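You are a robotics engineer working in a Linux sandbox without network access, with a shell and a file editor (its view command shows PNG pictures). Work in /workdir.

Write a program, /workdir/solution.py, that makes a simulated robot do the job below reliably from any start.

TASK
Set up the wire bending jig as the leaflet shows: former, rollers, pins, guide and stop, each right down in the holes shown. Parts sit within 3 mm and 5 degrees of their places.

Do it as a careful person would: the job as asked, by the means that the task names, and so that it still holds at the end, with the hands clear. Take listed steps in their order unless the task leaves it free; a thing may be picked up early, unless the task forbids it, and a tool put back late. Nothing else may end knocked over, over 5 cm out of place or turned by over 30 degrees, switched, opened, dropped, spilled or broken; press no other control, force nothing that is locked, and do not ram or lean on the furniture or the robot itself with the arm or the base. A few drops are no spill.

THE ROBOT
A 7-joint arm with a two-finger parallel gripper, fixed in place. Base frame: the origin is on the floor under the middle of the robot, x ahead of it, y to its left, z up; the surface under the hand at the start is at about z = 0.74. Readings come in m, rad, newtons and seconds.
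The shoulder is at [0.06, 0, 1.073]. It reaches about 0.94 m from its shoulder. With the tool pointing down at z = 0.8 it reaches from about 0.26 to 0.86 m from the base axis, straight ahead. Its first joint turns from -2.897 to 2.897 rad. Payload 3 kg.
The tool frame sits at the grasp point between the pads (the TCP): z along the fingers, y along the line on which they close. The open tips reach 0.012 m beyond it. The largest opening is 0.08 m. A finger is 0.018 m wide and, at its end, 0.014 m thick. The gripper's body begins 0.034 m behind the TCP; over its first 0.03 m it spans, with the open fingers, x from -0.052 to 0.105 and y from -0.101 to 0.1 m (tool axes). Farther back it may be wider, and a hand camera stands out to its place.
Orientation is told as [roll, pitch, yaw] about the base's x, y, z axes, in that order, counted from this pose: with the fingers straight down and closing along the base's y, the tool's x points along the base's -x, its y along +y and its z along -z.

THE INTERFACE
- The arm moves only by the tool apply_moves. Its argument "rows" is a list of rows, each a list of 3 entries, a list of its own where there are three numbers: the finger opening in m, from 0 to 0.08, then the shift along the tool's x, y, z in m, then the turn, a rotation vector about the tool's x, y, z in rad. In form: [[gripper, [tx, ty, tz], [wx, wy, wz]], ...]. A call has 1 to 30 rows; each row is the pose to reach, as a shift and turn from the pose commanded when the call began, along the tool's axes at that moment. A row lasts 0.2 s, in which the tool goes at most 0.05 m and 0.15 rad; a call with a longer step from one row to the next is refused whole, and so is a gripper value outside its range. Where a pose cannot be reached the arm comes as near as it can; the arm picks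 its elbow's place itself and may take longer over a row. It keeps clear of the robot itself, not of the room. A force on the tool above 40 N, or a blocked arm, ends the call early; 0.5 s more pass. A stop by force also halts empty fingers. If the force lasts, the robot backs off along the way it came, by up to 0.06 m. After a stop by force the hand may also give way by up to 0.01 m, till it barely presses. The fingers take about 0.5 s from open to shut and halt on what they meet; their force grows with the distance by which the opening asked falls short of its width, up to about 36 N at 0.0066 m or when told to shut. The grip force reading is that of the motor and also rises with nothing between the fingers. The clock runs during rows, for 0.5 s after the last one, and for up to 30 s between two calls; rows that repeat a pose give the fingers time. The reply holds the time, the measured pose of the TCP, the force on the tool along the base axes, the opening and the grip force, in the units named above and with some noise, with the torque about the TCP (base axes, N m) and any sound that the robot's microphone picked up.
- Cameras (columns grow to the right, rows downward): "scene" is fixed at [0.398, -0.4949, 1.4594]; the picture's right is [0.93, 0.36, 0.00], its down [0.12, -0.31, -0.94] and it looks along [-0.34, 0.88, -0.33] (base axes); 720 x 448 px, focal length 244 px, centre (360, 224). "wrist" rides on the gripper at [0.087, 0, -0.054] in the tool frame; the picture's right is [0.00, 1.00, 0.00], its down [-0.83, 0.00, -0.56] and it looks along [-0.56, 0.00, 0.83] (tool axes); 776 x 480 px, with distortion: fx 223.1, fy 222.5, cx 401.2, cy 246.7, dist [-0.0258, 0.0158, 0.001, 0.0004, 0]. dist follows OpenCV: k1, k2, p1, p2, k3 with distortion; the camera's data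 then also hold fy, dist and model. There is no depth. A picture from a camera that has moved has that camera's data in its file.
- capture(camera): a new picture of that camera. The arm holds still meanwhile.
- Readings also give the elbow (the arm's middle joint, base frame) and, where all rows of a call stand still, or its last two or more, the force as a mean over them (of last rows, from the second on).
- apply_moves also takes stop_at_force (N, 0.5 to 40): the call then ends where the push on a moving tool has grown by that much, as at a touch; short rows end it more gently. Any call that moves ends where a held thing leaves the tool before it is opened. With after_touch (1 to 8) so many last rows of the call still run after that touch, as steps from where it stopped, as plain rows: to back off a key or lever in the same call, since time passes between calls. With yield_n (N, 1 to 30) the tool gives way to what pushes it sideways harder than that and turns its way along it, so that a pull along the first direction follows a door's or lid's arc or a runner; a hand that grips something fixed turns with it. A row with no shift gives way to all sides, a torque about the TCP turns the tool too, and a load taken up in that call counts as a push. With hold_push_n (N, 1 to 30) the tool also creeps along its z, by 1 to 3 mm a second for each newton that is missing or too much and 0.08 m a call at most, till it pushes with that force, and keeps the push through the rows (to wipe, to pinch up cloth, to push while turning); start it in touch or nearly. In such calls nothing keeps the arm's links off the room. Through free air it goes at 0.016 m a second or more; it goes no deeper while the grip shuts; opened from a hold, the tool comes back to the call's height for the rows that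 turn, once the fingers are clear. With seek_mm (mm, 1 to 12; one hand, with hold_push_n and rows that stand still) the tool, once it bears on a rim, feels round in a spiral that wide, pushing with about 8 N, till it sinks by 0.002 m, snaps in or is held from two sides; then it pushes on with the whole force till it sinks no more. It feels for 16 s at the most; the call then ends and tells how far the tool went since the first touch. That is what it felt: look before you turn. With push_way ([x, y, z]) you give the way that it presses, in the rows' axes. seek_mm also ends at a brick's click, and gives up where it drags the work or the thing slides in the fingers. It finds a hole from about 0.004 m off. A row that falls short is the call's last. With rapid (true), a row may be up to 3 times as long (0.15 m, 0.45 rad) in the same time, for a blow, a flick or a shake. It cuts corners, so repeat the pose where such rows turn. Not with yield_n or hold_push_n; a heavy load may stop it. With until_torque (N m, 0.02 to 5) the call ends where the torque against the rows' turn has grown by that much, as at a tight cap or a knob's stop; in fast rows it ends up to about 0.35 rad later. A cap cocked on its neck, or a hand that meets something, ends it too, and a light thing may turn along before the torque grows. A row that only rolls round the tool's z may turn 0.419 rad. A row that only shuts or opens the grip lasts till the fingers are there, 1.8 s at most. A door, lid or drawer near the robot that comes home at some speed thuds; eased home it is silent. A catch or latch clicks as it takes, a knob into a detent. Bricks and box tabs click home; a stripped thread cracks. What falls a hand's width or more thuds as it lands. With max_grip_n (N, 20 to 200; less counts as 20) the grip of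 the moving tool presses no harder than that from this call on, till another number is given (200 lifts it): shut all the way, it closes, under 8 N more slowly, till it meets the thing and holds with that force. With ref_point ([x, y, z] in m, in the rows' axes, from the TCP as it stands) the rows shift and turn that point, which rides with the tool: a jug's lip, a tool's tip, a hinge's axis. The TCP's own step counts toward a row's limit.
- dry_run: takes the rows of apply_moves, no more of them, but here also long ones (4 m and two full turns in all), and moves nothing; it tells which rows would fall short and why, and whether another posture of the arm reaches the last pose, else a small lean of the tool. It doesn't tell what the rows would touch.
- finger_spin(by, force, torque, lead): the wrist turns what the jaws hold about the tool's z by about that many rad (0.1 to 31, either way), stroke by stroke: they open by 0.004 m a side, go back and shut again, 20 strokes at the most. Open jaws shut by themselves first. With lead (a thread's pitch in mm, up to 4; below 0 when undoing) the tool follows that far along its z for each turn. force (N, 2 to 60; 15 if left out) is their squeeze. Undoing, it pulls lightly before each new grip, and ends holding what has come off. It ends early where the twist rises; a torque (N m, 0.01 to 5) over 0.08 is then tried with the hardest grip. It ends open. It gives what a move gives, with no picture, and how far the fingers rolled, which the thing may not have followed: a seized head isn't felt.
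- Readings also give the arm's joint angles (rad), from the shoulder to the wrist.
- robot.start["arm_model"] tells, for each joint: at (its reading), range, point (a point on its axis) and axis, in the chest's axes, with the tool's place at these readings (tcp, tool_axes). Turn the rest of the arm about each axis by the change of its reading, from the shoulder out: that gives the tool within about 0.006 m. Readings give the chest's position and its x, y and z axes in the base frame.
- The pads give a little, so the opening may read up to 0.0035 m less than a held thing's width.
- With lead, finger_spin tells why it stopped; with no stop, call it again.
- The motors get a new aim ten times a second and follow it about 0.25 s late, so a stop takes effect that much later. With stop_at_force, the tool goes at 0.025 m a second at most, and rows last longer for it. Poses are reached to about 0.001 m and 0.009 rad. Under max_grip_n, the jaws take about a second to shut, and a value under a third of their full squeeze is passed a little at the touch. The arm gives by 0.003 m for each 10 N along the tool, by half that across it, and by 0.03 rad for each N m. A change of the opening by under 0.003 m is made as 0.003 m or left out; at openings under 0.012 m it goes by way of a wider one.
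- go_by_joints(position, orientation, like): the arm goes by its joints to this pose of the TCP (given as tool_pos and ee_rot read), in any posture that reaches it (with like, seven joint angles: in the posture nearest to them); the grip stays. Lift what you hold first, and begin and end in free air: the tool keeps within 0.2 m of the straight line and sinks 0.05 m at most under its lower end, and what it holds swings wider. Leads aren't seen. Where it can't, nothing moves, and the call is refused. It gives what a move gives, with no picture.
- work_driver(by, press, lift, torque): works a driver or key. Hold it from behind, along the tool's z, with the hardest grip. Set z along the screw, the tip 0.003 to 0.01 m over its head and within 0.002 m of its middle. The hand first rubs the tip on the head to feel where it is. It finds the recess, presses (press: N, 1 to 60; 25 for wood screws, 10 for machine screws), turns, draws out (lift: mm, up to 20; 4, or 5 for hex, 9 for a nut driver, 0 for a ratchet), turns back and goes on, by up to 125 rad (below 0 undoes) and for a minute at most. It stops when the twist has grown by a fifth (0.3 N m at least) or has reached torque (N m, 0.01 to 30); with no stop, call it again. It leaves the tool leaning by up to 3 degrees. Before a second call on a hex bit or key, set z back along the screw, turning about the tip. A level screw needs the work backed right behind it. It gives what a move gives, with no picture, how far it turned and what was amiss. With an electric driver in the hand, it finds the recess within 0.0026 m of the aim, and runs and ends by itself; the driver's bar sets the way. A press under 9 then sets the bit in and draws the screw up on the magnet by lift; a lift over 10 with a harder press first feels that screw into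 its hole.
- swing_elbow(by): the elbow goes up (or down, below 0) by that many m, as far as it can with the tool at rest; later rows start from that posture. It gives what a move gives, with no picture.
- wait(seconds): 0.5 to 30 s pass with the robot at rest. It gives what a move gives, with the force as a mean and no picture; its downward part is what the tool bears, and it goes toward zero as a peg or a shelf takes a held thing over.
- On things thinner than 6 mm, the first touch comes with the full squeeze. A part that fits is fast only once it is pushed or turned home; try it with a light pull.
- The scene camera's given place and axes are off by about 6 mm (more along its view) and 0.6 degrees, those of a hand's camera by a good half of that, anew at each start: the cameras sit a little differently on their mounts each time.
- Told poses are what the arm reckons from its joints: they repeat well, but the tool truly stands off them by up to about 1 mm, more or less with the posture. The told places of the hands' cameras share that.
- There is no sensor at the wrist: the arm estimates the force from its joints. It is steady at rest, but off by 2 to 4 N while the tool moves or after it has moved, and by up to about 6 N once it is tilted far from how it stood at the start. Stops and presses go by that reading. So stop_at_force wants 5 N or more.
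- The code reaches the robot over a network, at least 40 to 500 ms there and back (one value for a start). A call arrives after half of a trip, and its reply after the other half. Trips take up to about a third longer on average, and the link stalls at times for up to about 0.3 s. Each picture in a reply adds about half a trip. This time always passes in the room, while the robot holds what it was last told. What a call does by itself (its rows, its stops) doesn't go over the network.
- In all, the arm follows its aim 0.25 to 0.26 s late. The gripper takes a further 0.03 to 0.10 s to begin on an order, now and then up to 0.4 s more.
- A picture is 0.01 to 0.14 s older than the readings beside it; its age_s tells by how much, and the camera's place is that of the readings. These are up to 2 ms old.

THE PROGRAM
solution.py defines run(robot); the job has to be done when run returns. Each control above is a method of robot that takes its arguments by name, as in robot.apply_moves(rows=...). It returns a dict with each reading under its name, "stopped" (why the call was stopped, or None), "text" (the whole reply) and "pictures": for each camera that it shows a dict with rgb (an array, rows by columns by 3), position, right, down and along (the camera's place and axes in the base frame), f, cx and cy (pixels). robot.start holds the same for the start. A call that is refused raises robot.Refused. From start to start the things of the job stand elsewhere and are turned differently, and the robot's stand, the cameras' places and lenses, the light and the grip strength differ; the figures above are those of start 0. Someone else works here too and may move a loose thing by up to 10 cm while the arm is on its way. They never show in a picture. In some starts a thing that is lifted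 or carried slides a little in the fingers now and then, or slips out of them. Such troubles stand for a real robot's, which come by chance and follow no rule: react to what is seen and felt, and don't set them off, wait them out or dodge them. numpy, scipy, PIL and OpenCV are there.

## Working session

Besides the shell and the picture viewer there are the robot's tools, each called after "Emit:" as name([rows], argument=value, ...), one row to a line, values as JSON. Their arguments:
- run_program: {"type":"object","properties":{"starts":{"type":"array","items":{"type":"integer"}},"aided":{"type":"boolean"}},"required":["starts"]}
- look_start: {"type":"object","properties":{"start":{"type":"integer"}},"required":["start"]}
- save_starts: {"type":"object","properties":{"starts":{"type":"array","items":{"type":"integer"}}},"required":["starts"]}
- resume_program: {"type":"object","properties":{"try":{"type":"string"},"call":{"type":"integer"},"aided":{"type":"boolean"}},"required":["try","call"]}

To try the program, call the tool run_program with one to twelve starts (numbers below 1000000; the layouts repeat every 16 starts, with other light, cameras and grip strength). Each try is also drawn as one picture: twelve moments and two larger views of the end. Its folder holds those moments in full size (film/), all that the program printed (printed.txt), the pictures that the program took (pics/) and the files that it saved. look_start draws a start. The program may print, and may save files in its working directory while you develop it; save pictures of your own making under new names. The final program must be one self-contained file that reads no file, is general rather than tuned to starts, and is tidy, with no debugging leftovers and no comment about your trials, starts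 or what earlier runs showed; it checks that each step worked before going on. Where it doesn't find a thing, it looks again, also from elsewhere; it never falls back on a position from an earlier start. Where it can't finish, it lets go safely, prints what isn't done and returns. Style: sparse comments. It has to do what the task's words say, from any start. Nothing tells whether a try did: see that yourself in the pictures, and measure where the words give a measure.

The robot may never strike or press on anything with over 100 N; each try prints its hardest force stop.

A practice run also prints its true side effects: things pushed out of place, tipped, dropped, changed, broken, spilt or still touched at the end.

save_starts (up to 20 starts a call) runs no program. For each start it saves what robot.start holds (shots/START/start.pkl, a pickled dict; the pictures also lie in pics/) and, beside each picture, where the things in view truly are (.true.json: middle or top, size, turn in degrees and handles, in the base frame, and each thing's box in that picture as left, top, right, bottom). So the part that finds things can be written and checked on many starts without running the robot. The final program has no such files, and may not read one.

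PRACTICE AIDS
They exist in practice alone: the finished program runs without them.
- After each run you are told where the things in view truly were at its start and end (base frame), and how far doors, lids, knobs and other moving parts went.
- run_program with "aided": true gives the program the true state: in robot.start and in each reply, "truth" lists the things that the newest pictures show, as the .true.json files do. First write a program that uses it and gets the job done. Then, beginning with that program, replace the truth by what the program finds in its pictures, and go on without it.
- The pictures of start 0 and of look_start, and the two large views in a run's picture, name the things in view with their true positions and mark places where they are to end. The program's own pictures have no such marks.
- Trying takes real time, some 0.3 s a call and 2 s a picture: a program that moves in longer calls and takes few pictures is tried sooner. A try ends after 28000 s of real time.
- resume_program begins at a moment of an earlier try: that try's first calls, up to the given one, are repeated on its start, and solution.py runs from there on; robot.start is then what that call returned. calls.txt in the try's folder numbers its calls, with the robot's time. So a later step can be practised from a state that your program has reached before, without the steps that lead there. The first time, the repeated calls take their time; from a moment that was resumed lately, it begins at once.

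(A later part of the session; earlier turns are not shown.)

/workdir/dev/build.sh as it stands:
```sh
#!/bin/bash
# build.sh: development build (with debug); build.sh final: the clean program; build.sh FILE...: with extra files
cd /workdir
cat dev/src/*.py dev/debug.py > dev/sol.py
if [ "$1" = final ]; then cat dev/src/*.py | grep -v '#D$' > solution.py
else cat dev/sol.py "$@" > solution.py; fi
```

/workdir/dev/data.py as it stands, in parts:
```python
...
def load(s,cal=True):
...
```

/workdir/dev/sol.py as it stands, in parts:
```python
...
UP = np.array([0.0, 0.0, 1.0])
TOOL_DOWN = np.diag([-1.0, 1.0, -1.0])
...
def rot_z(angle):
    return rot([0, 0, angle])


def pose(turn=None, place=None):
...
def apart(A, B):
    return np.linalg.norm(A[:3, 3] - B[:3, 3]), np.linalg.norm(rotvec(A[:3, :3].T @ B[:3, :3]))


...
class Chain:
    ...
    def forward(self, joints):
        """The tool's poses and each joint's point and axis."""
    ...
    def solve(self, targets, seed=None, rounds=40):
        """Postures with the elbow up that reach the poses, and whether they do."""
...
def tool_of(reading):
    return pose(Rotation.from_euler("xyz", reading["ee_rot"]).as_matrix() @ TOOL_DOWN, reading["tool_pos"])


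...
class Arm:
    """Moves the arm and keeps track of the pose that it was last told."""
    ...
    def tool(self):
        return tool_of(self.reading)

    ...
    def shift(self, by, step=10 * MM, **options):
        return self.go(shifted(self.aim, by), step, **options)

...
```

```bash
cd /workdir && sed -n 1,420p dev/src/80_job.py
```

```text
# ---------------------------------------------------------------- the job

SLOTS = [(kind, place) for kind in KINDS for place in kind.places]
CRUISE = 1.0
FINGERTIPS = 12 * MM
TOUCH = 8
PUSH = 12
TRIES = 10
SURE_FIT = 0.75
PLATE_VIEWS = [(1.5, 0.25), (0.5, -0.3), (-0.5, -0.3), (-1.5, 0.25)]
SURVEYS = [[(0.42, -0.1), (0.42, 0.2), (0.42, 0.45), (0.42, 0.7),
            (0.68, 0.72), (0.68, 0.55), (0.68, 0.35), (0.68, 0.15), (0.68, -0.1)],
           [(0.55, -0.3), (0.36, -0.3), (0.46, 0.05), (0.4, 0.32),
            (0.34, 0.58), (0.55, 0.6), (0.55, 0.3), (0.58, 0.05)]]


def sits(kind, seat, views, blockers):
    """Whether the views show such a part right down in that seat."""
    prior = trust(kind, seat, np.eye(3), seat[:3, 3], (0.15, 0.15, 5), (0.005, 0.005, 0.01))
    T, agree = refine(kind, seat, views, blockers, (5, 3, 3), prior)
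    fit = match(kind, T, views, blockers)
    aside, proud = np.linalg.norm(T[:2, 3] - seat[:2, 3]), T[2, 3] - seat[2, 3]
    dbg('sits', kind.name, 'agree %.2f fit %.2f' % (agree, fit), (T[:3, 3] - seat[:3, 3]) * 1000, 'tilt %.1f' % np.degrees(tilt_of(T)))  #D
    snap('sits', kind, T, views)  #D
    return aside < 1.8 * MM and -4 * MM < proud < 1.8 * MM and agree > 0.3 and fit > 0.6


def fit_in_hand(kind, hold, view, downs):
    """The part's pose in the tool, and its fit. downs are the ways, in the tool's axes, along which it may have slid.

    One outline cannot tell depth or pitch, so these are kept as they were."""
    T, pads = view.tool @ hold, moved(view.tool, PAD_MIDDLE * UP)
    downs = np.array(downs) * [1, 0, 1] @ view.tool[:3, :3].T
    swivel = 0.02 if kind is FORMER else 0.002
    prior = trust(kind, T, T[:3, :3], pads, (0.1, 0.1, 0.1), (0.002, 0.002, swivel), 1.5 * MM * downs)
    rated = []
    for sag in (0, 3, 6, 9, 12):
        seen, agree = refine(kind, shifted(T, sag * MM * downs.mean(0)), [view], [], (5, 3, 3), prior)
        fit = match(kind, seen, [view], [])
        rated.append((agree + 2 * fit - 25 * apart(seen, T)[0], seen, fit))
    _, seen, fit = max(rated, key=lambda entry: entry[0])
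    dbg('  hand', 'score %.2f fit %.2f' % (_, fit), (seen[:3, 3] - T[:3, 3]) @ view.tool[:3, :3] * 1000, rotvec(T[:3, :3].T @ seen[:3, :3]), 'width %.1f' % (view.opening * 1000))  #D
    snap('hand', kind, seen, [view])  #D
    return inverse(view.tool) @ seen, fit


class Job:
    def __init__(self, robot):
        self.arm = Arm(robot)
        self.setbacks = Retry, robot.Refused, np.linalg.LinAlgError
        self.chance = np.random.default_rng(0)
        self.plate = self.scene = None
        self.parts = []
        self.seated = [None] * len(SLOTS)
        self.carried = self.grip = None
        self.failed_picks = []
        self.surveyed = self.inspected = False

    @property
    def loose(self):
        return [part for part in self.parts if part not in self.seated]

    def seat(self, slot):
        return self.plate @ SLOTS[slot][1]

    def planner(self, without=None):
        return Planner(self.arm.chain, self.scene, [part for part in self.parts if part is not without], self.chance)

    def blockers(self, without):
        return self.scene.blockers + [box for part in self.parts if part is not without for box in part.boxes]

    # ---- going places

    def go(self, goal, roughly=False, **options):
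        reason = self.arm.go(goal, **options)
        if reason and not (roughly and reason == FELL_SHORT):
            raise Retry(reason)

    def travel(self, goal):
        """Goes round all that is known to stand in the way."""
        arm, boxes = self.arm, hand_boxes(self.arm.width)
        if self.carried:
            boxes = boxes + [Box(self.grip.hold @ box.frame, box.half, 8 * MM) for box in self.carried.kind.boxes]
        for _ in range(3):
            arm.raise_elbow()
            way = self.planner(self.carried).route(arm.aim, arm.joints, goal, boxes)
            if way is None:
                dbg('no way', goal[:3, 3], goal[:3, 2], arm.joints)  #D
                if arm.aim[2, 3] < CRUISE:
                    arm.shift(30 * MM * UP, stop_at_force=PUSH)
                raise Retry("there is no clear way")
            way = thinned(arm.aim, way, (20 if self.carried else 35) * MM)
            for stretch in np.array_split(way, math.ceil(len(way) / 16)):
                reason = arm.follow(stretch)
                if reason:
                    break
                arm.raise_elbow()
            if reason != FELL_SHORT:
                break
        if reason:
            raise Retry(reason)

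    def cruise(self, x, y):
        """Goes to a spot high over the bench, with the hand down and open."""
        arm, goal = self.arm, pose(TOOL_DOWN, [*unit(np.array([x, y])) * np.clip(math.hypot(x, y), 0.45, 0.78), CRUISE])
        below = CRUISE - arm.aim[2, 3]
        if below > 10 * MM and self.scene:
            self.travel(goal)
        elif below > 10 * MM:
            self.go(shifted(arm.aim, below * UP), roughly=True)
        self.go(goal, roughly=True, step=45 * MM, opening=WIDEST)
        arm.raise_elbow()

    # ---- looking

    def meet_plate(self):
        """Finds the plate, and learns the camera's true place and colours from it."""
        arm = self.arm
        plate = find_plate(arm.look())
        for y in (-0.1, 0.25, -0.45, 0.55):
            if plate is None:
                self.cruise(0.5, y)
                plate = find_plate(arm.look())
        if plate is None:
            raise Retry("the plate is not to be seen")
        self.cruise(*plate[:2, 3])
        views, guesses = [], []
        for yaw, pitch in PLATE_VIEWS:
            self.go(viewpoint(arm.mount.told, plate[:3, 3], 0.21, yaw, pitch, 0.35), step=40 * MM)
            views.append(arm.look())
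            guess = find_plate(views[-1])
            plate = plate if guess is None else guess
            guesses.append(plate)
        dbg('found', plate[:3, 3] * 1000, [(T[:2, 3] * 1000).round().tolist() for T in guesses])  #D
        plate = calibrate(views, guesses, arm.mount, plate[2, 3], 50 * MM)
        learn_colours(views, plate, arm.mount)
        dbg('plate', plate[:3, 3] * 1000, arm.mount.error * 1000)  #D
        self.plate = calibrate(views, [plate] * len(views), arm.mount, self.feel_height(plate), 0.05 * MM)
        dbg('plate', self.plate[:3, 3] * 1000, arm.mount.error * 1000)  #D

    def feel_height(self, plate):
        """The height of the plate's top, by a light touch of the fingertips."""
        spot = pose(TOOL_DOWN, moved(plate, [PITCH / 2, PITCH / 2, FINGERTIPS]))
        self.go(shifted(spot, 50 * MM * UP), opening=0.015)
        self.go(shifted(spot, 10 * MM * UP), step=10 * MM)
        touched = self.arm.shift(-20 * MM * UP, 1.2 * MM, stop_at_force=TOUCH)
        height = self.arm.tool[2, 3] - FINGERTIPS
        self.go(shifted(spot, 60 * MM * UP))
        if not touched or abs(height - plate[2, 3]) > 7 * MM:
            raise Retry("the plate is not where it was seen")
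        return height

    def lacks(self, kind):
        return sum(part.kind is kind for part in self.parts) < len(kind.places)

    def is_new(self, found):
        distinct = all(np.linalg.norm(part.centre - found.centre) > 12 * MM for part in self.parts)
        return distinct and self.lacks(found.kind)

    def survey(self):
        """Maps the bench and finds the parts that are not yet seated, from more places if some are missing."""
        views = []
        for spots in SURVEYS:
            for x, y in spots:
                self.cruise(x, self.plate[1, 3] + y)
                views.append(self.arm.look())
            self.scene, self.parts = Scene(self.plate, views), [part for part in self.seated if part]
            kinds = [kind for kind in KINDS if self.lacks(kind)]
            found = find_parts(self.scene, views, kinds) if kinds else []
            for part, fit in found:
                if fit > SURE_FIT and self.is_new(part):
                    self.parts.append(part)
            self.scene.find_things(self.parts)
            for part, _ in found:
                if self.is_new(part) and self.confirms(part):
                    self.parts.append(part)
                    self.scene.find_things(self.parts)
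            dbg('survey', [(p.kind.name, p.centre.round(3).tolist(), round(np.degrees(tilt_of(p.T)))) for p in self.loose])  #D
            DEBUG.get('hook', lambda *a: None)(self, found)  #D
            if len(self.parts) == len(SLOTS):
                break
        self.surveyed = True

    def confirms(self, part):
        """Whether a doubtful sighting turns out to be that part when seen from near by."""
        try:
            self.measure(part, 0.7)
        except Retry:
            return False
        return self.is_new(part)

    def look_round(self, point):
        views = []
        for tool in self.planner().viewpoints(point, self.arm.mount.told, self.arm.joints):
            self.travel(tool)
            if self.arm.opening < WIDEST:
                self.arm.grip(WIDEST)
            views.append(self.arm.look())
        if len(views) < 2:
            raise Retry("there is no room to look from")
        return views

    def measure(self, part, least_fit):
        views = self.look_round(part.centre)
        T, fit = locate(part.kind, part.centre, views, self.blockers(part), self.scene, [part.T])
        dbg('examine', part.kind.name, 'fit %.2f' % fit, T is not None and (T[:3, 3] * 1000, 'tilt %.1f' % np.degrees(tilt_of(T))))  #D
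        T is None or snap('examine', part.kind, T, views)  #D
        if fit < least_fit:
            raise Retry(f"the {part.kind.name} is not where it was")
        part.T = T
        return views

    def examine(self, part):
        """Measures the part from near by, and makes sure that its neighbours are still where they were."""
        views = self.measure(part, 0.6)
        for other in self.loose:
            foreseen, found, _ = np.sum([overlap(other.kind, other.T, view, self.blockers(other)) for view in views], 0)
            if foreseen > 300 and found < 0.4 * foreseen:
                dbg('other', other.kind.name, foreseen, found)  #D
                snap('other', other.kind, other.T, views)  #D
                raise Retry(f"a {other.kind.name} is not where it was")
        self.book(part, views)

    def book(self, part, views):
        """Notes the part as seated if it is seen to sit in a free place of its kind."""
        for slot, (kind, _) in enumerate(SLOTS):
            near = kind is part.kind and not self.seated[slot] and apart(part.T, self.seat(slot))[0] < 7 * MM
            if near and sits(kind, self.seat(slot), views, self.blockers(part)):
                part.T, self.seated[slot] = self.seat(slot), part

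    def look_in_hand(self):
        kind, view = self.carried.kind, self.arm.look()
        hold, fit = fit_in_hand(kind, self.grip.hold, view, [-self.grip.tool[2, :3], -view.tool[2, :3]])
        if fit < 0.45:
            raise Retry(f"the {kind.name} is not in the fingers as it should be")
        self.grip = self.grip._replace(hold=hold, tool=view.tool)
        return view

    def inspect(self):
        """Looks the seated parts over, and counts as loose any that is not right down in its place."""
        spots = moved(self.plate, np.array([[-50, 0, 15], [60, 0, 15]]) * MM)
        views = [view for spot in spots for view in self.look_round(spot)]
        for slot, part in enumerate(self.seated):
            if part and not sits(part.kind, self.seat(slot), views, self.blockers(part)):
                self.seated[slot] = None
        self.inspected = True

    # ---- handling

    def take(self, part, pick):
        arm, kind = self.arm, part.kind
        arm.grip(pick.opening)
        self.failed_picks.append(pick.tool)
        self.inspected = False
        self.travel(backed(pick.tool, BACK_OFF))
        view, way_out = arm.look(), arm.aim
        prior = trust(kind, part.T, np.eye(3), part.centre, (0.25, 0.25, 0.1), (0.003, 0.003, 0.005))
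        T, _ = refine(kind, part.T, [view], self.blockers(part), (4, 3, 3), prior)
        fit = match(kind, T, [view], self.blockers(part))
        dbg('last look', 'agree %.2f fit %.2f' % (_, fit), (T[:3, 3] - part.T[:3, 3]) * 1000)  #D
        snap('last', kind, T, [view])  #D
        if fit < 0.5 or apart(T, part.T)[0] > 3 * MM:
            raise Retry(f"the {kind.name} is not where it was")
        tool = shifted(pick.tool, moved(T, kind.middle) - part.centre)
        reason = arm.go(tool, 4 * MM, stop_at_force=TOUCH) or arm.trim(tool)
        hold = squared(inverse(arm.tool) @ T, pick.handle)
        reason = reason or arm.grip(0)
        dbg('closed', reason, 'width %.1f/%.1f' % (arm.width * 1000, pick.handle.width), arm.reading['grasp_force'], arm.reading['ft_force'], (arm.tool[:3, 3] - tool[:3, 3]) * 1000)  #D
        if reason or abs(arm.width / MM - pick.handle.width + 0.5) > (3 if pick.handle.axis else 10):
            arm.grip(pick.opening)
            arm.go(way_out, 8 * MM)
            raise Retry(reason or f"the fingers did not shut well on the {kind.name}")
        self.failed_picks.pop()
        self.carried, self.grip = part, pick._replace(cost=0.0, hold=hold)
        self.go(shifted(arm.aim, BACK_OFF * UP), step=5 * MM)
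        self.look_in_hand()

    def insert(self, goal):
        """Lowers the pegs into their holes, feeling for them if need be. False if the part slid too far on the way."""
        arm, kind, planned = self.arm, self.carried.kind, goal @ inverse(self.grip.hold)
        self.travel(shifted(planned, (PEG_LENGTH + 45 * MM) * UP))
        self.go(shifted(planned, (PEG_LENGTH + 16 * MM) * UP), step=6 * MM)
        view = self.look_in_hand()
        goal = kind.nearest_alike(goal, planned @ self.grip.hold)
        told = view.frame
        align(view, self.plate)
        tool = told @ inverse(view.frame) @ goal @ inverse(self.grip.hold)
        if np.greater(apart(tool, planned), (3 * MM, 0.05)).any():
            self.go(shifted(arm.aim, 25 * MM * UP), step=5 * MM)
            return False
        for height in (8 * MM, 4 * MM):
            arm.trim(shifted(tool, (PEG_LENGTH + height) * UP))
            dbg('trim', (arm.tool[:3, 3] - tool[:3, 3]) * 1000, rotvec(arm.tool[:3, :3] @ tool[:3, :3].T))  #D
        arm.shift(-(PEG_LENGTH + 12 * MM) * UP, 1.5 * MM, stop_at_force=PUSH)
        first = arm.tool[2, 3]
        dbg('insert', kind.name, (arm.reading['stopped'] or '')[:30], (arm.tool[:3, 3] - tool[:3, 3]) * 1000, arm.reading['ft_force'])  #D
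        if first - tool[2, 3] > 2 * MM:
            arm.follow([arm.aim] * 4, hold_push_n=PUSH, seek_mm=4, push_way=(-UP @ arm.aim[:3, :3]).tolist())
            dbg('SEEK', (arm.tool[:3, 3] - tool[:3, 3]) * 1000, arm.reading['ft_force'], arm.reading['stopped'])  #D
        if arm.tool[2, 3] > max(tool[2, 3] + 6 * MM, first - 4 * MM):
            self.go(shifted(arm.aim, 25 * MM * UP), roughly=True, step=5 * MM)
            self.look_in_hand()
            raise Retry(f"the {kind.name} does not go into its holes")
        return True

    def lay_down(self, goal):
        """Lowers the part till it bears. A stop well above the bench counts only if it comes again."""
        arm, tool = self.arm, goal @ inverse(self.grip.hold)
        self.travel(shifted(tool, BACK_OFF * UP))
        for force in (6, TOUCH, PUSH):
            arm.go(shifted(tool, -3 * MM * UP), 2.5 * MM, stop_at_force=force)
            dbg('laid', (self.arm.tool[:3, 3] - tool[:3, 3]) * 1000, self.arm.reading['ft_force'])  #D
            if arm.tool[2, 3] < tool[2, 3] + 4 * MM:
                break
        return True

    def release(self):
        arm = self.arm
        self.carried.T = arm.tool @ self.grip.hold
        self.carried = None
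        arm.grip(arm.width + RELEASE_PLAY)
        self.go(backed(arm.aim, BACK_OFF), roughly=True, step=8 * MM)

    def deliver(self, way, seat):
        """Sets the part down as planned, or elsewhere if that no longer suits the way it lies in the fingers."""
        kind, planner = self.carried.kind, self.planner(self.carried)
        for _ in range(3):
            goal = kind.nearest_alike(way.goal, way.goal @ inverse(way.pick.hold) @ self.grip.hold)
            tool, opening = goal @ inverse(self.grip.hold), self.arm.width + RELEASE_PLAY
            if np.isinf(planner.rate(tool[None], np.array([opening]), 2.5 * MM)[0]):
                way = planner.transfer(kind, [self.grip], seat)
                dbg('replan', way and (way.cost, way.goal[:3, 3]))  #D
                if not way:
                    break
                goal = way.goal
            if self.insert(goal) if way.seats else self.lay_down(goal):
                return self.release()
        raise Retry(f"the {kind.name} does not go into its place")

    def advance(self, slot, tries):
        """Brings a part into that place or a step nearer to it, or clears away one that lies there."""
        kind, seat = SLOTS[slot][0], self.seat(slot)
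        spares = [part for part in self.loose if part.kind is kind]
        if not spares:
            raise Retry(f"no {kind.name} is to be seen")
        part = min(spares, key=lambda part: np.linalg.norm(part.centre - seat[:3, 3]))
        for other in self.loose:
            if other is not part and slack(seat, kind.boxes, other.boxes)[0] < -3 * MM:
                part, kind, seat = other, other.kind, None
                break
        self.examine(part)
        if part in self.seated:
            return
        planner = self.planner(part)
        for source, aim in ((planner.picks, seat), *[(planner.askew_picks, seat)] * 2, (planner.pinches, None)):
            picks = [pick for pick in source(kind, part.T)
                     if all(np.greater(apart(pick.tool, tool), (5 * MM, 0.2)).any() for tool in self.failed_picks)]
            way = planner.transfer(kind, picks, aim, tries * REGRIP_COST)
            if way:
                dbg('PLAN', kind.name, source.__name__, 'cost %.2f' % way.cost, tuple(way.pick.handle), 'z', way.pick.tool[:3, 2], 'goal', way.goal[:3, 3], 'tilt %.0f' % np.degrees(tilt_of(way.goal)), way.seats, 'z', (way.goal @ inverse(way.pick.hold))[:3, 2])  #D
                self.take(part, way.pick)
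                self.deliver(way, aim)
                return self.book(part, [self.arm.look()])
        self.failed_picks = []
        raise Retry(f"the {kind.name} could not be gripped where it lay")

    def empty_hand(self):
        """Leaves a part that is still held on the open bench, or failing that on what is under it."""
        arm = self.arm
        if self.carried and arm.width < 8 * MM:
            self.carried = None
            arm.shift(30 * MM * UP)
        if self.carried:
            way = self.planner(self.carried).transfer(self.carried.kind, [self.grip], None)
            try:
                if not way:
                    raise Retry("there is no room on the bench")
                self.lay_down(way.goal)
            except Retry:
                arm.shift((self.scene.level - arm.aim[2, 3]) * UP, 2.5 * MM, stop_at_force=6)
            self.release()

    def attempt(self, step, done):
        """Takes the step till it is done, with a new look at the bench after each setback."""
        for tries in range(1, TRIES + 1):
            if done():
                break
            if self.arm.reading['t'] > DEBUG.get('limit', 2400): return  #D
            try:
                self.empty_hand()
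                if self.plate is not None and not self.surveyed:
                    self.survey()
                step(tries)
            except self.setbacks as trouble:
                print(f"Looking again: {str(trouble)[:70]}")
                dbg('RETRY', trouble)  #D
                self.surveyed = False

    def work(self):
        self.attempt(lambda _: self.meet_plate(), lambda: self.plate is not None)
        for _ in range(0 if self.plate is None else 3):
            for slot in range(len(SLOTS)):
                self.attempt(functools.partial(self.advance, slot), lambda: self.seated[slot])
            self.attempt(lambda _: self.inspect(), lambda: self.inspected)

    def finish(self):
        """Leaves the hand empty and clear of everything, and tells what is not done."""
        try:
            self.empty_hand()
            self.cruise(0.45, self.arm.aim[1, 3])
        except self.setbacks as trouble:
            print(f"Could not park the arm: {trouble}")
        missing = [kind.name for (kind, _), part in zip(SLOTS, self.seated) if not part]
        print(f"Not done: {', '.join(missing)}" if missing else "The jig is set up.")


def run(robot):
    job = Job(robot)
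```

```bash
cd /workdir && sed -n 421,900p dev/src/80_job.py; cat dev/y1.py; cat dev/debug.py
```

```text
    DEBUG['job'] = job  #D
    try:
        job.work()
    finally:
        job.finish()


def run(robot):
    print(sorted(robot.start.keys()))
    print(robot.start['text'][:400])
    T = tool_of(robot.start)
    up = (T[:3, :3].T @ UP)
    robot.capture(camera='wrist')
    for k in range(8):
        r = robot.apply_moves(rows=[[0, (up * 0.005).tolist(), [0, 0, 0]]] * 2)
        print(k, r['stopped'], r['grip_width'], r['grasp_force'], r['ft_force'], r['tool_pos'])
        if k % 2 == 0:
            robot.capture(camera='wrist')


np.set_printoptions(precision=3, suppress=True, linewidth=200)
import time
DEBUG = {'n': 0, 'file': None, 't0': time.time()}


def dbg(*args):
    job = DEBUG.get('job')
    if job is None:
        return
    if DEBUG['file'] is None:
        DEBUG['file'] = open('debug.txt', 'w')
    print('%6.1f %4.0f %4.0f' % (job.arm.reading['t'], time.process_time(), time.time() - DEBUG['t0']), *args, file=DEBUG['file'], flush=True)


def snap(name, kind, T, views, S=3, half=64):
    if 'job' not in DEBUG:
        return
    ims = []
    for v in views:
        c = v.project(moved(T, kind.middle)); lo = np.rint(c - half).astype(int)
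        im = cv2.warpAffine(v.rgb[..., ::-1], np.float32([[S, 0, -lo[0] * S], [0, S, -lo[1] * S]]), (2 * half * S, 2 * half * S), flags=cv2.INTER_CUBIC)
        im = (255 * (im / 255.) ** 0.7).astype(np.uint8)
        for piece, _, uv in outlines(kind, T, v):
            cv2.polylines(im, [np.rint((uv - lo) * S * 16).astype(np.int32)], True, (255, 255, 255) if piece.colour != 'steel' else (255, 255, 0), 1, cv2.LINE_AA, 4)
        cv2.putText(im, '%s %.0f' % (name, DEBUG['job'].arm.reading['t']), (4, 16), 0, 0.55, (0, 255, 255), 1)
        ims.append(im)
    DEBUG['n'] += 1
    cv2.imwrite('snap_%03d_%s.jpg' % (DEBUG['n'], name), np.hstack(ims))
    import pickle
    m = views[0].mount
    pickle.dump(dict(kind=kind.name, T=T, mount=dict(told=m.told, grey=m.grey, bench=m.bench, error=m.error), plate=DEBUG['job'].plate,
                     views=[dict(png=cv2.imencode('.png', v.rgb)[1], told=v.told, opening=v.opening, focal=v.focal, centre=v.centre, dist=v.dist) for v in views]),
                open('snap_%03d_%s.pkl' % (DEBUG['n'], name), 'wb'))
```

```bash
cd /workdir && cat dev/lg.sh; ls -d */ | head -30; ls tries 2>/dev/null | tail -20; W=200 dev/lg.sh 024_start68 200 400
```

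```text
#!/bin/bash
# lg.sh RUN FROM TO [grep -v pattern]
awk -v a=$2 -v b=$3 '$1>=a && $1<=b {$2="";$3=""; print}' runs/$1/debug.txt | grep -vE "elbow|trim|align${4:+|$4}" | sed -E 's/np.float64//g; s/array//g; s/stopped in row/row/; s/the commanded pose is now the measured one//; s/ +/ /g; s/\[ /[/g' | cut -c1-${W:-170}
dev/
pics/
runs/
shots/
start0/
v/
206.5 sight former [0.481 0.101 0.761] fit 0.73
206.5 sight former [0.512 0.476 0.746] fit -0.95
206.5 sight roller [0.643 -0.281 0.755] fit 0.43
206.5 sight roller [0.766 0.296 0.761] fit 0.92
206.5 sight roller [0.848 0.25 0.762] fit 0.87
206.5 sight roller [0.63 -0.259 0.776] fit 0.30
206.5 sight pin [0.673 0.304 0.764] fit 0.91
206.5 sight pin [0.664 0.209 0.779] fit 0.90
206.5 sight pin [0.685 0.288 0.746] fit 0.91
206.5 sight pin [0.772 -0.52 0.754] fit 0.16
206.5 sight guide [0.718 0.426 0.769] fit 0.88
206.5 sight stop [0.51 0.258 0.768] fit 0.81
250.9 examine former fit 0.80 (([487.445, 95.224, 760.384]), 'tilt 40.6')
250.9 survey [('roller', [0.765, 0.3, 0.766], 36), ('pin', [0.673, 0.304, 0.763], 128), ('pin', [0.665, 0.209, 0.775], 0), ('guide', [0.718, 0.427, 0.768], 0), ('roller', [0.846, 0.25, 0.771], 0), ('s
257.7 no way [0.496 0.113 0.942] [-0.183 -0.167 -0.969] [1.808 0.524 -1.196 2.477 -0.108 0.709 2.047]
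261.3 RETRY there is no clear way
262.4 no way [0.42 -0.188 1. ] [0. 0. -1.] [1.909 0.449 -1.314 2.475 -0.185 0.78 2.07 ]
266.0 RETRY there is no clear way
267.1 no way [0.42 -0.188 1. ] [0. 0. -1.] [2.063 0.461 -1.477 2.47 -0.145 0.845 2.009]
270.7 RETRY there is no clear way
271.9 no way [0.42 -0.188 1. ] [0. 0. -1.] [2.208 0.353 -1.635 2.45 -0.272 0.934 2.072]
275.8 RETRY there is no clear way
276.9 no way [0.42 -0.188 1. ] [0. 0. -1.] [2.374 0.333 -1.81 2.428 -0.295 1.009 2.058]
280.7 RETRY there is no clear way
310.3 sight former [0.484 0.104 0.757] fit 0.64
310.3 sight former [0.512 0.476 0.746] fit 0.00
310.3 sight roller [0.642 -0.28 0.757] fit 0.48
310.3 sight roller [0.767 0.297 0.76 ] fit 0.92
310.3 sight roller [0.848 0.249 0.763] fit 0.88
310.3 sight pin [0.673 0.304 0.763] fit 0.91
310.3 sight pin [0.664 0.208 0.778] fit 0.91
310.3 sight pin [0.685 0.288 0.746] fit 0.91
310.3 sight guide [0.718 0.426 0.769] fit 0.88
310.3 sight guide [0.744 0.436 0.746] fit 0.88
310.3 sight stop [0.51 0.258 0.768] fit 0.83
338.9 examine former fit 0.54 (([487.591, 94.821, 761.424]), 'tilt 39.6')
338.9 survey [('roller', [0.765, 0.301, 0.765], 35), ('pin', [0.673, 0.304, 0.762], 51), ('pin', [0.665, 0.209, 0.775], 0), ('guide', [0.718, 0.427, 0.768], 0), ('roller', [0.846, 0.25, 0.771], 0), ('
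341.9 no way [0.55 -0.388 1. ] [0. 0. -1.] [1.726 0.515 -0.887 2.302 2.758 -0.574 -1.178]
347.1 lag ((0.016359294225492187), (0.004865783494930868)) [1.827 0.525 -1.023 2.306 2.852 -0.578 -1.295] t: 347.1 tool_pos: [0.3911, 0.1803, 0.9084] ee_rot: [0.005, -0.599, -0.737] ft_force: [1.6, 0.
348.8 off ((0.016359294225492187), (0.004865783494930868)) the arm fell short
348.8 RETRY there is no clear way
349.8 no way [0.42 -0.188 1. ] [0. 0. -1.] [1.827 0.525 -1.023 2.306 2.852 -0.578 -1.295]
354.4 lag ((0.024175607541486944), (0.013803732527941892)) [1.85 0.503 -1.045 2.318 2.831 -0.574 -1.286] t: 354.4 tool_pos: [0.3913, 0.1784, 0.9143] ee_rot: [0.016, -0.597, -0.733] ft_force: [0.6, 0.5
356.0 off ((0.024167953988701658), (0.013803732527941892)) the arm fell short
356.0 RETRY there is no clear way
357.0 no way [0.42 -0.188 1. ] [0. 0. -1.] [1.85 0.503 -1.045 2.318 2.831 -0.574 -1.286]
361.6 lag ((0.02410767512639907), (0.010295621945744784)) [1.894 0.506 -1.1 2.325 2.852 -0.572 -1.318] t: 361.6 tool_pos: [0.3914, 0.1779, 0.9202] ee_rot: [0.025, -0.602, -0.733] ft_force: [1.8, 0.8, 
363.2 off ((0.024110993343286386), (0.010295621945744784)) the arm fell short
363.2 RETRY there is no clear way
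364.2 no way [0.42 -0.188 1. ] [0. 0. -1.] [1.894 0.506 -1.1 2.325 2.852 -0.572 -1.318]
368.5 lag ((0.024026027553467947), (0.00851193600397678)) [1.92 0.487 -1.124 2.334 2.834 -0.578 -1.306] t: 368.5 tool_pos: [0.391, 0.1768, 0.9262] ee_rot: [0.035, -0.6, -0.738] ft_force: [2.1, 0.7, -2
370.1 off ((0.0241302714448056), (0.00851193600397678)) the arm fell short
370.1 RETRY there is no clear way
371.1 no way [0.42 -0.188 1. ] [0. 0. -1.] [1.92 0.487 -1.124 2.334 2.834 -0.578 -1.306]
375.6 lag ((0.02436985843208788), (0.011995967885584661)) [1.962 0.483 -1.18 2.342 2.852 -0.571 -1.34 ] t: 375.6 tool_pos: [0.3914, 0.1749, 0.9318] ee_rot: [0.045, -0.601, -0.735] ft_force: [1.3, -0.7
377.3 off ((0.024362676371860396), (0.011995967885584661)) the arm fell short
377.3 RETRY there is no clear way
378.2 no way [0.42 -0.188 1. ] [0. 0. -1.] [1.962 0.483 -1.18 2.342 2.852 -0.571 -1.34 ]
382.9 lag ((0.02362646820834629), (0.010282769343071376)) [1.993 0.468 -1.206 2.351 2.829 -0.574 -1.328] t: 382.9 tool_pos: [0.3919, 0.174, 0.9382] ee_rot: [0.052, -0.604, -0.731] ft_force: [2.3, -0.1
384.5 off ((0.023630911958703538), (0.008824265884153807)) the arm fell short
384.5 RETRY there is no clear way
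385.5 no way [0.42 -0.188 1. ] [0. 0. -1.] [1.993 0.468 -1.208 2.351 2.831 -0.574 -1.328]
390.0 lag ((0.0243464576478798), (0.009360396199309876)) [2.035 0.471 -1.265 2.354 2.859 -0.572 -1.365] t: 390.0 tool_pos: [0.3918, 0.1724, 0.9439] ee_rot: [0.063, -0.602, -0.738] ft_force: [-1.4, -0.
391.7 off ((0.024352823244954677), (0.009360396199309876)) the arm fell short
391.7 RETRY there is no clear way
392.7 no way [0.42 -0.188 1. ] [0. 0. -1.] [2.035 0.471 -1.265 2.354 2.859 -0.574 -1.365]
397.1 lag ((0.024536299639513662), (0.012121384817573458)) [2.068 0.454 -1.299 2.365 2.838 -0.572 -1.358] t: 397.1 tool_pos: [0.3921, 0.171, 0.9494] ee_rot: [0.073, -0.6, -0.735] ft_force: [-1.1, 0.3,
398.8 off ((0.024531204617792384), (0.011957318675427977)) the arm fell short
398.8 RETRY there is no clear way
399.8 no way [0.42 -0.188 1. ] [0. 0. -1.] [2.068 0.454 -1.297 2.365 2.838 -0.572 -1.358]
```

```bash
cd /workdir && f=$(find . -path '*024_start68*' -name calls.txt | head -1); echo $f; sed -n 120,185p $f | cut -c1-200; python - <<'E'
import pickle,glob
s=pickle.load(open(sorted(glob.glob('shots/*/start.pkl'))[0],'rb'))
print(s['arm_model'])
E
```

```text
./runs/024_start68/calls.txt
120 235.9 s apply_moves
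121 239.4 s apply_moves
122 245.0 s apply_moves
123 246.7 s swing_elbow
124 246.9 s capture
125 247.9 s swing_elbow
126 249.6 s apply_moves
127 250.9 s swing_elbow
128 251.0 s capture
129 254.0 s swing_elbow
130 255.3 s apply_moves
131 256.5 s swing_elbow
132 256.6 s capture
133 257.7 s swing_elbow
134 261.3 s apply_moves
135 262.4 s swing_elbow
136 266.0 s apply_moves
137 267.1 s swing_elbow
138 270.7 s apply_moves
139 271.9 s swing_elbow
140 275.8 s apply_moves
141 276.9 s swing_elbow
142 280.7 s apply_moves
143 284.4 s apply_moves
144 285.6 s swing_elbow
145 285.7 s capture
146 288.1 s apply_moves
147 289.4 s swing_elbow
148 289.6 s capture
149 291.9 s apply_moves
150 293.2 s swing_elbow
151 293.4 s capture
152 295.9 s apply_moves
153 297.5 s swing_elbow
154 297.7 s capture
155 299.6 s apply_moves
156 300.6 s swing_elbow
157 300.8 s capture
158 302.5 s apply_moves
159 303.9 s swing_elbow
160 304.0 s capture
161 305.8 s apply_moves
162 306.0 s capture
163 307.9 s apply_moves
164 308.1 s capture
165 310.3 s apply_moves
166 310.4 s capture
167 319.9 s apply_moves
168 324.0 s apply_moves
169 324.2 s capture
170 328.3 s apply_moves
171 331.8 s apply_moves
172 333.2 s swing_elbow
173 333.4 s capture
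174 337.9 s apply_moves
175 338.9 s swing_elbow
176 339.0 s capture
177 341.9 s swing_elbow
178 347.1 s apply_moves
179 348.8 s wait
180 349.8 s swing_elbow
181 354.4 s apply_moves
182 356.0 s wait
183 357.0 s swing_elbow
184 361.6 s apply_moves
185 363.2 s wait
{'at': [1.11003, -0.51906, 0.01466, 2.5693, 0.00873, 1.0917, 1.11841], 'range': [[-2.86234, 2.86234], [-1.72788, 1.72788], [-2.86234, 2.86234], [0.10472, 3.03687], [-2.86234, 2.86234], [-0.57596, 3.12414], [-3.64774, 2.07694]], 'point': [[0.06, 0.0, 0.0], [0.06, 0.0, 0.0], [-0.0097, -0.1404, 0.2744], [0.0211, -0.0757, 0.3153], [0.1859, 0.2653, 0.2114], [0.1859, 0.2653, 0.2114], [0.2242, 0.3445, 0.1044]], 'axis': [[0.0, 0.0, 1.0], [-0.8957, 0.4447, 0.0], [-0.2206, -0.4444, 0.8682], [-0.9012, 0.4333, -0.0072], [0.3875, 0.7982, -0.4612], [-0.8995, 0.4369, 0.0005], [-0.0006, 0.0001, -1.0]], 'slides': [False, False, False, False, False, False, False], 'tcp': [0.2242, 0.3445, 0.0044], 'tool_axes': [[-1.0, -0.0002, 0.0006], [-0.0002, 1.0, 0.0001], [-0.0006, 0.0001, -1.0]]}
```

```bash
cd /workdir && cat dev/src/50_scene.py | sed -n 1,140p; cat > dev/y2.py <<'E'


def run(robot):
    arm = Arm(robot)
    print('start', arm.joints, arm.tool[:3, 3], arm.tool[:3, 2])
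    turn = rot_z(math.atan2(arm.aim[1, 3], arm.aim[0, 3]))
    easy = pose(turn @ TOOL_DOWN, turn @ [0.65, 0, 1.1])
    like = arm.chain.solve(easy)[0][0]
    print('like', like)
    path = np.linspace(arm.joints, like, 11)
    for T in arm.chain.forward(path)[0]:
        print('  ', T[:3, 3], T[:3, 2])
    try:
        r = robot.go_by_joints(position=easy[:3, 3].tolist(), orientation=Rotation.from_matrix(easy[:3, :3] @ TOOL_DOWN).as_euler('xyz').tolist(), like=like.tolist())
        print(r['text'])
        print(r['stopped'], r['joint angles'], apart(tool_of(r), easy))
        arm.reading = r
        arm.aim = easy
        print(arm.shift(-0.05 * UP), apart(arm.tool, arm.aim), arm.joints)
    except robot.Refused as e:
        print('refused', e)
E
bash dev/build.sh dev/y2.py
```

```text
# ---------------------------------------------------------------- the bench and what stands on it

RACK_SIZE = np.array([210, 90, 18]) * MM
TRAY_HEIGHT = 27 * MM
LEAFLET_LEAN = math.radians(30)
LEAFLET_LENGTH = 0.31
LEAFLET_WIDTH = 0.42
CELL = 3 * MM
WORK_AREA = [0.24, -0.9], [1.08, 0.9]


def shares(views, points, blockers=()):
    """For each material, the share of the views of a point that show it there, and how many views those are."""
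    flat = points.reshape(-1, 3)
    counts = np.zeros((len(MATERIALS), len(flat)), np.float32)
    for view in views:
        eye = view.frame[:3, 3]
        steep = np.flatnonzero(np.hypot(*(flat - eye)[:, :2].T) < 2.5 * (eye[2] - flat[:, 2]))
        for box in blockers:
            steep = steep[~box.cuts(eye, flat[steep])]
        counts[view.lookup(view.labels, view.project(flat[steep])), steep] += 1
    counts = counts.reshape(len(MATERIALS), *points.shape[:-1])
    seen = counts[1:].sum(0)
    return dict(zip(MATERIALS, counts / np.maximum(seen, 1))), seen


def patches(mask, least_area, opening=0):
    mask = cv2.morphologyEx(mask.astype(np.uint8), cv2.MORPH_OPEN, disc(opening))
    count, labels, stats, _ = cv2.connectedComponentsWithStats(mask)
    return [labels == k for k in range(1, count) if stats[k, cv2.CC_STAT_AREA] * CELL ** 2 >= least_area]


def box_round(points, bottom, top, grow=0.0):
    middle, size, degrees = cv2.minAreaRect((points[:, :2] / MM).astype(np.float32))
    half = np.array(size) * MM / 2 + grow
    return box_between([*-half, bottom], [*half, top], pose(rot_z(math.radians(degrees)), [*np.array(middle) * MM, 0]))


def leaflets_on(grid, patch, level):
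    """The slabs that leaflets fill, from the straight edges on which they stand toward the robot."""
    columns = np.flatnonzero(patch.any(0))
    edge = grid[patch.argmax(0)[columns], columns]
    while len(edge) * CELL > 0.1:
        pairs = edge[np.random.default_rng(0).integers(len(edge), size=(600, 2))]
        normals = unit(np.cross(pairs[:, 0] - pairs[:, 1], UP))
        near = np.abs(np.einsum("nij,nj->ni", edge - pairs[:, :1], normals)) < 1.5 * CELL
        near &= np.abs(edge[:, 1] - pairs[:, :, 1].mean(1, keepdims=True)) < LEAFLET_WIDTH / 2 + 5 * CELL
        near &= np.abs(normals[:, :1]) > 0.8
        foot = edge[near[near.sum(1).argmax()]]
        if len(foot) * CELL < 0.1:
            return
        slope, offset = np.polyfit(foot[:, 1], foot[:, 0], 1)
        frame = pose(rot_z(-math.atan(slope)), [offset - CELL / 2, 0, level])
        along = moved(inverse(frame), foot)[:, 1]
        unseen = np.clip(LEAFLET_WIDTH - np.ptp(along), CELL, 8 * CELL)
        yield box_between([0, along.min() - unseen, 0], [0.17, along.max() + unseen, LEAFLET_LENGTH],
                          frame @ pose(rot_y(LEAFLET_LEAN)))
        edge = edge[(edge[:, 1] < foot[:, 1].min()) | (edge[:, 1] > foot[:, 1].max())]


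class Scene:
    """What stands on the bench besides the parts, as boxes."""

    def __init__(self, plate, views):
        self.plate, self.views, self.level = plate, views, plate[2, 3] - PLATE_THICKNESS
        self.bench = box_between([0, -2, self.level - 0.5], [2, 2, self.level])
        self.grid = level_grid(*WORK_AREA, CELL, self.level + 3 * MM)
        self.share, seen = shares(views, self.grid)
        self.bare = (self.share["bench"] > 0.6) & (seen >= 2)
        self.covered = (self.share["bench"] < 0.15) & (seen >= 2)
        near, far = np.flatnonzero(self.bare.sum(1) > 10)[[0, -1]]
        self.covered[:near + 5] = False
        self.wall = box_between([self.grid[far, 0, 0], -2, 0], [2, 2, 2])
        body = box_mm([-126, -76, -21], [126, 76, 0], 0, plate)
        lugs = [box_mm([x - 13, -97, -21], [x + 13, 97, -11], 0, plate) for x in (-90, 90)]
        self.blocks = [body] + lugs + self.racks()
        self.trays = [box_round(self.grid[patch], self.level, self.level + TRAY_HEIGHT, CELL)
                      for patch in patches(self.covered & (self.share["red"] > 0.8), 0.008, 9)]
        self.covered &= ~body.lies_under(self.grid, 25 * MM)
        self.leaflets = [slab for patch in patches(self.covered & (self.share["paper"] > 0.4), 0.008, 1)
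                         for slab in leaflets_on(self.grid, patch, self.level)]
        self.blockers = self.blocks + self.leaflets
        for box in self.blockers + self.trays + [self.wall]:
            self.covered &= ~box.holds(self.grid, 12 * MM)
        self.things = []

    def racks(self):
        """Rack-sized boxes laid over the wooden patches so that they cover no bench."""
        tops = level_grid(*WORK_AREA, CELL, self.level + RACK_SIZE[2])
        share, seen = shares(self.views, tops)
        worth = np.where(seen >= 3, share["wood"] - 5 * share["bench"], 0).astype(np.float32)
        face = level_grid(-RACK_SIZE / 2 + CELL / 2, RACK_SIZE / 2, CELL, 0).reshape(-1, 3)
        searches = [((0, math.pi / 2), level_grid([-0.07, -0.006], [0.071, 0.007], CELL, 0)),
                    (np.linspace(-0.04, 0.04, 9), level_grid([-0.003, -0.003], [0.0035, 0.0035], MM, 0))]

        def score(frame):
            return sample(worth, (moved(frame, face) - tops[0, 0])[:, 1::-1] / CELL).mean()

        found = []
        for patch in sorted(patches(worth > 0.5, 0.004, 2), key=np.sum, reverse=True):
            frame = box_round(tops[patch], self.level, self.level + RACK_SIZE[2]).frame
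            for turns, slides in searches:
                frame = max((frame @ pose(rot_z(turn)) @ pose(None, slide)
                             for turn in turns for slide in slides.reshape(-1, 3)), key=score)
            if score(frame) > 0.4:
                found.append(Box(frame, RACK_SIZE / 2 + [MM, MM, 0]))
                worth[found[-1].lies_under(tops)] = -5
        return found

    def find_things(self, parts):
        """Boxes over all other footprints, as high as the views show no bare bench through them."""
        left = self.covered.copy()
        for part in parts:
            away = np.linalg.norm(self.grid - part.centre, axis=-1) - part.kind.radius
            left &= (away > 15 * MM) & ((away > 70 * MM) | (self.share[part.kind.colour] < 0.2))
        heights = np.arange(0, 0.25, 5 * MM)
        open_bench = [cv2.erode((view.labels == MATERIALS.index("bench")).astype(np.uint8), disc(5))
                      for view in self.views]
        self.things = []
        for patch in patches(cv2.morphologyEx(left.astype(np.uint8), cv2.MORPH_CLOSE, disc(2)), 4e-4, 2):
            foot = self.grid[patch]
            if np.ptp(foot, axis=0).max() < 0.4:
                columns = foot[::max(1, len(foot) // 200), None] + heights[:, None] * UP
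                through = sum(view.lookup(mask, view.project(columns)) for view, mask in zip(self.views, open_bench))
                height = np.percentile((np.cumsum(through > 0, 1) == 0).sum(1), 95) * 5 * MM
                self.things.append(box_round(foot, self.level, self.level + 1.5 * height + 15 * MM, 2 * CELL))

    def floor(self, points):
        heights = np.full(points.shape[:-1], self.level)
        for box in self.blocks:
            heights[box.lies_under(points)] = box.top
        return heights


class Part:
    def __init__(self, kind, T):
        self.kind, self.T = kind, T
```

Emit:
resume_program(try="024_start68", call=179)

```text
start 68: the program crashed; ended at 349 s after 0 calls; force stops 0; side effects: none; picture: runs/026_start68/film.png
truly, at the start (base frame, m): bow former middle [0.785, 0.36, 0.768], turned -90.0 degrees; brass roller middle [0.847, 0.249, 0.764], turned 86.0 degrees; brass roller middle [0.766, 0.296, 0.761], turned -21.0 degrees; bending pin middle [0.673, 0.299, 0.758], turned 33.0 degrees; bending pin middle [0.665, 0.208, 0.768], turned -90.0 degrees; wire guide middle [0.718, 0.426, 0.761], turned 152.0 degrees; stop block middle [0.511, 0.257, 0.761], turned -154.0 degrees; wing nut middle [0.495, 0.701, 0.937], turned -90.0 degrees; door rail middle [0.495, 0.79, 0.916], turned -90.0 degrees; scrap tray middle [0.61, 0.555, 0.752], turned -90.0 degrees
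truly, at the end (base frame, m): bow former middle [0.48, 0.101, 0.765], turned -51.0 degrees; brass roller middle [0.847, 0.249, 0.764], turned 86.0 degrees; brass roller middle [0.766, 0.296, 0.761], turned -21.0 degrees; bending pin middle [0.673, 0.299, 0.758], turned 33.0 degrees; bending pin middle [0.665, 0.208, 0.768], turned -90.0 degrees; wire guide middle [0.718, 0.426, 0.761], turned 152.0 degrees; stop block middle [0.511, 0.257, 0.761], turned -154.0 degrees
Traceback (most recent call last):
  File "solution.py", line 2054, in run
    arm = Arm(robot)
  File "solution.py", line 1171, in __init__
    self.mount = Mount(inverse(self.tool) @ camera_frame(robot.start["pictures"]["wrist"]))
                                                         ~~~~~~~~~~~~~~~~~~~~~~~^^^^^^^^^
KeyError: 'wrist'
```

```bash
cd /workdir && sed -i 's/^    arm = Arm(robot)$/    robot.start["pictures"] = robot.capture(camera="wrist")["pictures"]\n    arm = Arm(robot)/' dev/y2.py && bash dev/build.sh dev/y2.py && tail -22 solution.py | head -6
```

```text
def run(robot):
    robot.start["pictures"] = robot.capture(camera="wrist")["pictures"]
    arm = Arm(robot)
    print('start', arm.joints, arm.tool[:3, 3], arm.tool[:3, 2])
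```

Emit:
resume_program(try="024_start68", call=179)

```text
start 68: the program ran to its end; ended at 356 s after 3 calls; force stops 0; side effects: none; picture: runs/027_start68/film.png
truly, at the start (base frame, m): bow former middle [0.785, 0.36, 0.768], turned -90.0 degrees; brass roller middle [0.847, 0.249, 0.764], turned 86.0 degrees; brass roller middle [0.766, 0.296, 0.761], turned -21.0 degrees; bending pin middle [0.673, 0.299, 0.758], turned 33.0 degrees; bending pin middle [0.665, 0.208, 0.768], turned -90.0 degrees; wire guide middle [0.718, 0.426, 0.761], turned 152.0 degrees; stop block middle [0.511, 0.257, 0.761], turned -154.0 degrees; wing nut middle [0.495, 0.701, 0.937], turned -90.0 degrees; door rail middle [0.495, 0.79, 0.916], turned -90.0 degrees; scrap tray middle [0.61, 0.555, 0.752], turned -90.0 degrees
truly, at the end (base frame, m): bow former middle [0.48, 0.101, 0.765], turned -51.0 degrees; brass roller middle [0.847, 0.249, 0.764], turned 86.0 degrees; brass roller middle [0.766, 0.296, 0.761], turned -21.0 degrees; bending pin middle [0.673, 0.299, 0.758], turned 33.0 degrees; bending pin middle [0.665, 0.208, 0.768], turned -90.0 degrees; wire guide middle [0.718, 0.426, 0.761], turned 152.0 degrees; stop block middle [0.511, 0.257, 0.761], turned -154.0 degrees; scrap tray middle [0.61, 0.555, 0.752], turned -90.0 degrees
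start [ 1.827  0.525 -1.023  2.306  2.852 -0.578 -1.295] [0.391 0.18  0.908] [ 0.421 -0.375 -0.826]
like [ 0.461  0.125  0.013  1.835 -0.002  1.182  0.043]
   [0.391 0.18  0.909] [ 0.421 -0.375 -0.826]
   [0.462 0.206 0.914] [ 0.557 -0.206 -0.805]
   [0.522 0.246 0.924] [ 0.622  0.006 -0.783]
   [0.565 0.294 0.94 ] [ 0.609  0.223 -0.761]
   [0.591 0.34  0.962] [ 0.527  0.41  -0.744]
   [0.602 0.377 0.988] [ 0.396  0.539 -0.743]
   [0.6   0.398 1.013] [ 0.247  0.589 -0.769]
   [0.593 0.398 1.036] [ 0.112  0.554 -0.825]
   [0.586 0.377 1.055] [ 0.019  0.435 -0.9  ]
   [0.585 0.334 1.075] [-0.017  0.245 -0.969]
   [0.59  0.272 1.1  ] [ 0.  0. -1.]
t: 353.7
tool_pos: [0.5904, 0.272, 1.1008]
ee_rot: [0.005, -0.002, 0.433]
ft_force: [0.2, 0.2, -0.8]
torque: [-0.14, 0.15, -0.13]
grip_width: 0.0795
grasp_force: 0.1
joint angles: [0.536, 0.124, -0.066, 1.834, 0.014, 1.182, 0.031]
elbow: [0.1669, 0.0569, 1.376]
chest position: [0.0, 0.0001, 1.0731]
chest axes: [[1.0, 0.0, 0.0], [0.0, 1.0, 0.0001], [0.0, -0.0001, 1.0]]
None [0.536, 0.124, -0.066, 1.834, 0.014, 1.182, 0.031] (np.float64(0.0008174495475576527), np.float64(0.00548373971297918))
None (np.float64(0.00048266889945566393), np.float64(0.00548373971297918)) [ 0.531  0.161 -0.061  1.918  0.017  1.061  0.028]
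```

```bash
cd /workdir && cat dev/t16.py | head -60; cat dev/rp.py | head -60; grep -n "def ramp" -A4 dev/src/*.py; ls dev | head -100
```

```text
from data import *
poses=pickle.load(open('dev/poses.pkl','rb'))
np.set_printoptions(precision=2)
def lean(T): return '%2.0f(%+.0f,cam%+.1f)'%(np.degrees(math.acos(-T[2,2].clip(-1,1))),np.degrees(math.atan2(-T[1,2],-T[0,2])),T[2,0])
def chain_plan(D,pl,kind,T,seat,n=5,seed=0):
    o=[]; chance=np.random.default_rng(seed)
    for k in range(n):
        t0=time.time(); tag=''
        w=pl.transfer(kind,pl.picks(kind,T),seat,REGRIP_COST*(1+k))
        if not w: w=pl.transfer(kind,pl.askew_picks(kind,T),seat,REGRIP_COST*(1+k)); tag='ASKEW '
        if not w: o.append('NONE t%.0f %.0fs'%(np.degrees(tilt_of(T)),time.time()-t0)); return o,False
        direct=np.linalg.norm(w.goal[:3,3]-seat[:3,3])<1e-4
        G=w.goal@inverse(w.pick.hold)
        o.append(tag+'t%.0f c%.2f w%.0f+%.0f %s r%.1f ask%.0f -> %s %s %.1fs'%(np.degrees(tilt_of(T)),w.cost,w.pick.handle.width,w.pick.opening*1000-w.pick.handle.width,lean(w.pick.tool),1000*slack(w.pick.tool,hand_boxes(w.pick.opening),pl.obstacles)[0],np.degrees(apart(kind.nearest_alike(T,w.pick.tool@w.pick.hold),w.pick.tool@w.pick.hold)[1]),'seat' if direct else ('hole%s'%np.round(moved(inverse(D['plate']),w.goal[:3,3])[:2]*1000) if w.seats else 'bench%s t%.0f'%(np.round(w.goal[:2,3],2),np.degrees(tilt_of(w.goal)))),lean(G),time.time()-t0))
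        T=w.goal
        if direct: return o,True
    return o,False
if __name__=='__main__':
  for s in map(int,sys.argv[1:]):
    D=load(s); vs=D['views']['survey']+D['views']['cal']; sc=Scene(D['plate'],vs); ch=Chain(D['start'])
    parts=[Part(KN[t['name']],poses[s,k]) for k,t in enumerate(D['parts'])]
    if s==31: parts[0].T=pose(None,np.array(D['parts'][0]['centre'])-[0,0,0.0085])
    sc.find_things(parts); done=[]; print('==',s)
    for kind in KINDS:
        for place in kind.places:
            p=[p for p in parts if p.kind is kind and p not in done][0]; seat=D['plate']@place
            F=levelled(kind,p.T); p.T=p.T if F is None else F
            pl=Planner(ch,sc,[q for q in parts if q is not p],np.random.default_rng(0))
            o,ok=chain_plan(D,pl,kind,p.T,seat); p.T=seat
            done.append(p)
            if len(o)>1 or not ok or 'ASKEW' in o[0]: print('  ',kind.name,' | '.join(o),flush=True)
# replay helpers for a run folder
from data import *
import json,re,sol
class Run:
    def __init__(s,name):
        s.dir='runs/'+name; s.files=sorted(glob.glob(s.dir+'/pics/*_wrist.png'),key=lambda f:int(f.split('/')[-1].split('_')[0]))[1:]
        s.times=[float(l.split()[1]) for l in open(s.dir+'/calls.txt') if 'capture' in l]
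        sn=pickle.load(open(sorted(glob.glob(s.dir+'/snap_*.pkl'))[0],'rb')); m=sn['mount']
        s.mount=Mount(m['told']); s.mount.grey,s.mount.bench=m['grey'],m['bench']; s.mount.settle(m['error']); s.plate=sn['plate']
    def view(s,k,mount=None,opening=0.08):
        p=json.load(open(s.files[k][:-3]+'json')); p['rgb']=cv2.imread(s.files[k])[...,::-1]
        return View(p,mount or s.mount,opening)
    def between(s,a,b,**kw): return [s.view(k,**kw) for k,t in enumerate(s.times) if a<=t<=b]
    def snap(s,n):
        sn=pickle.load(open(glob.glob(s.dir+'/snap_%03d_*.pkl'%n)[0],'rb')); vs=[]
        for v in sn['views']:
            T=v['told']; p=dict(rgb=cv2.imdecode(v['png'],1),right=T[:3,0],down=T[:3,1],along=T[:3,2],position=T[:3,3],f=v['focal'][0],fy=v['focal'][1],cx=v['centre'][0],cy=v['centre'][1],dist=v['dist'])
            vs.append(View(p,s.mount,v['opening']))
        return [k for k in KINDS if k.name==sn['kind']][0],sn['T'],vs
dev/src/20_view.py:22:def ramp(value, zero, one):
dev/src/20_view.py-23-    return np.clip((value - zero) / (one - zero), 0, 1)
dev/src/20_view.py-24-
dev/src/20_view.py-25-
dev/src/20_view.py-26-class Mount:
base.py
build.sh
cache_16.pkl
cache_17.pkl
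cache_18.pkl
cache_19.pkl
cache_20.pkl
cache_21.pkl
cache_22.pkl
cache_23.pkl
cache_24.pkl
cache_25.pkl
cache_26.pkl
cache_27.pkl
cache_28.pkl
cache_29.pkl
cache_30.pkl
cache_31.pkl
cam0.py
data.py
debug.py
dims.py
ed.py
handgrid.py
lg.sh
mon.sh
mos.py
poses.pkl
r1.py
r2.py
r3.py
rp.py
run_collect.py
sn.py
sol.py
src
t1.py
t10.py
t11.py
t12.py
t13.py
t14.py
t15.py
t16.py
t17.py
t18.py
t19.py
t2.py
t20.py
t21.py
t22.py
t23.py
t24.py
t25.py
t26.py
t27.py
t28.py
t3.py
t4.py
t4.txt
t5.py
t6.py
t7.py
t8.py
t9.py
t_cal.py
u1.py
u2.py
u3.py
u4.py
u5.py
u6.py
w1.py
w10.py
w11.py
w12.py
w13.py
w14.py
w15.py
w16.py
w17.py
w18.py
w19.py
w2.py
w20.py
w21.py
w22.py
w23.py
w24.py
w25.py
w26.py
w27.py
w28.py
w29.py
w3.py
w30.py
w31.py
w32.py
w33.py
w4.py
```

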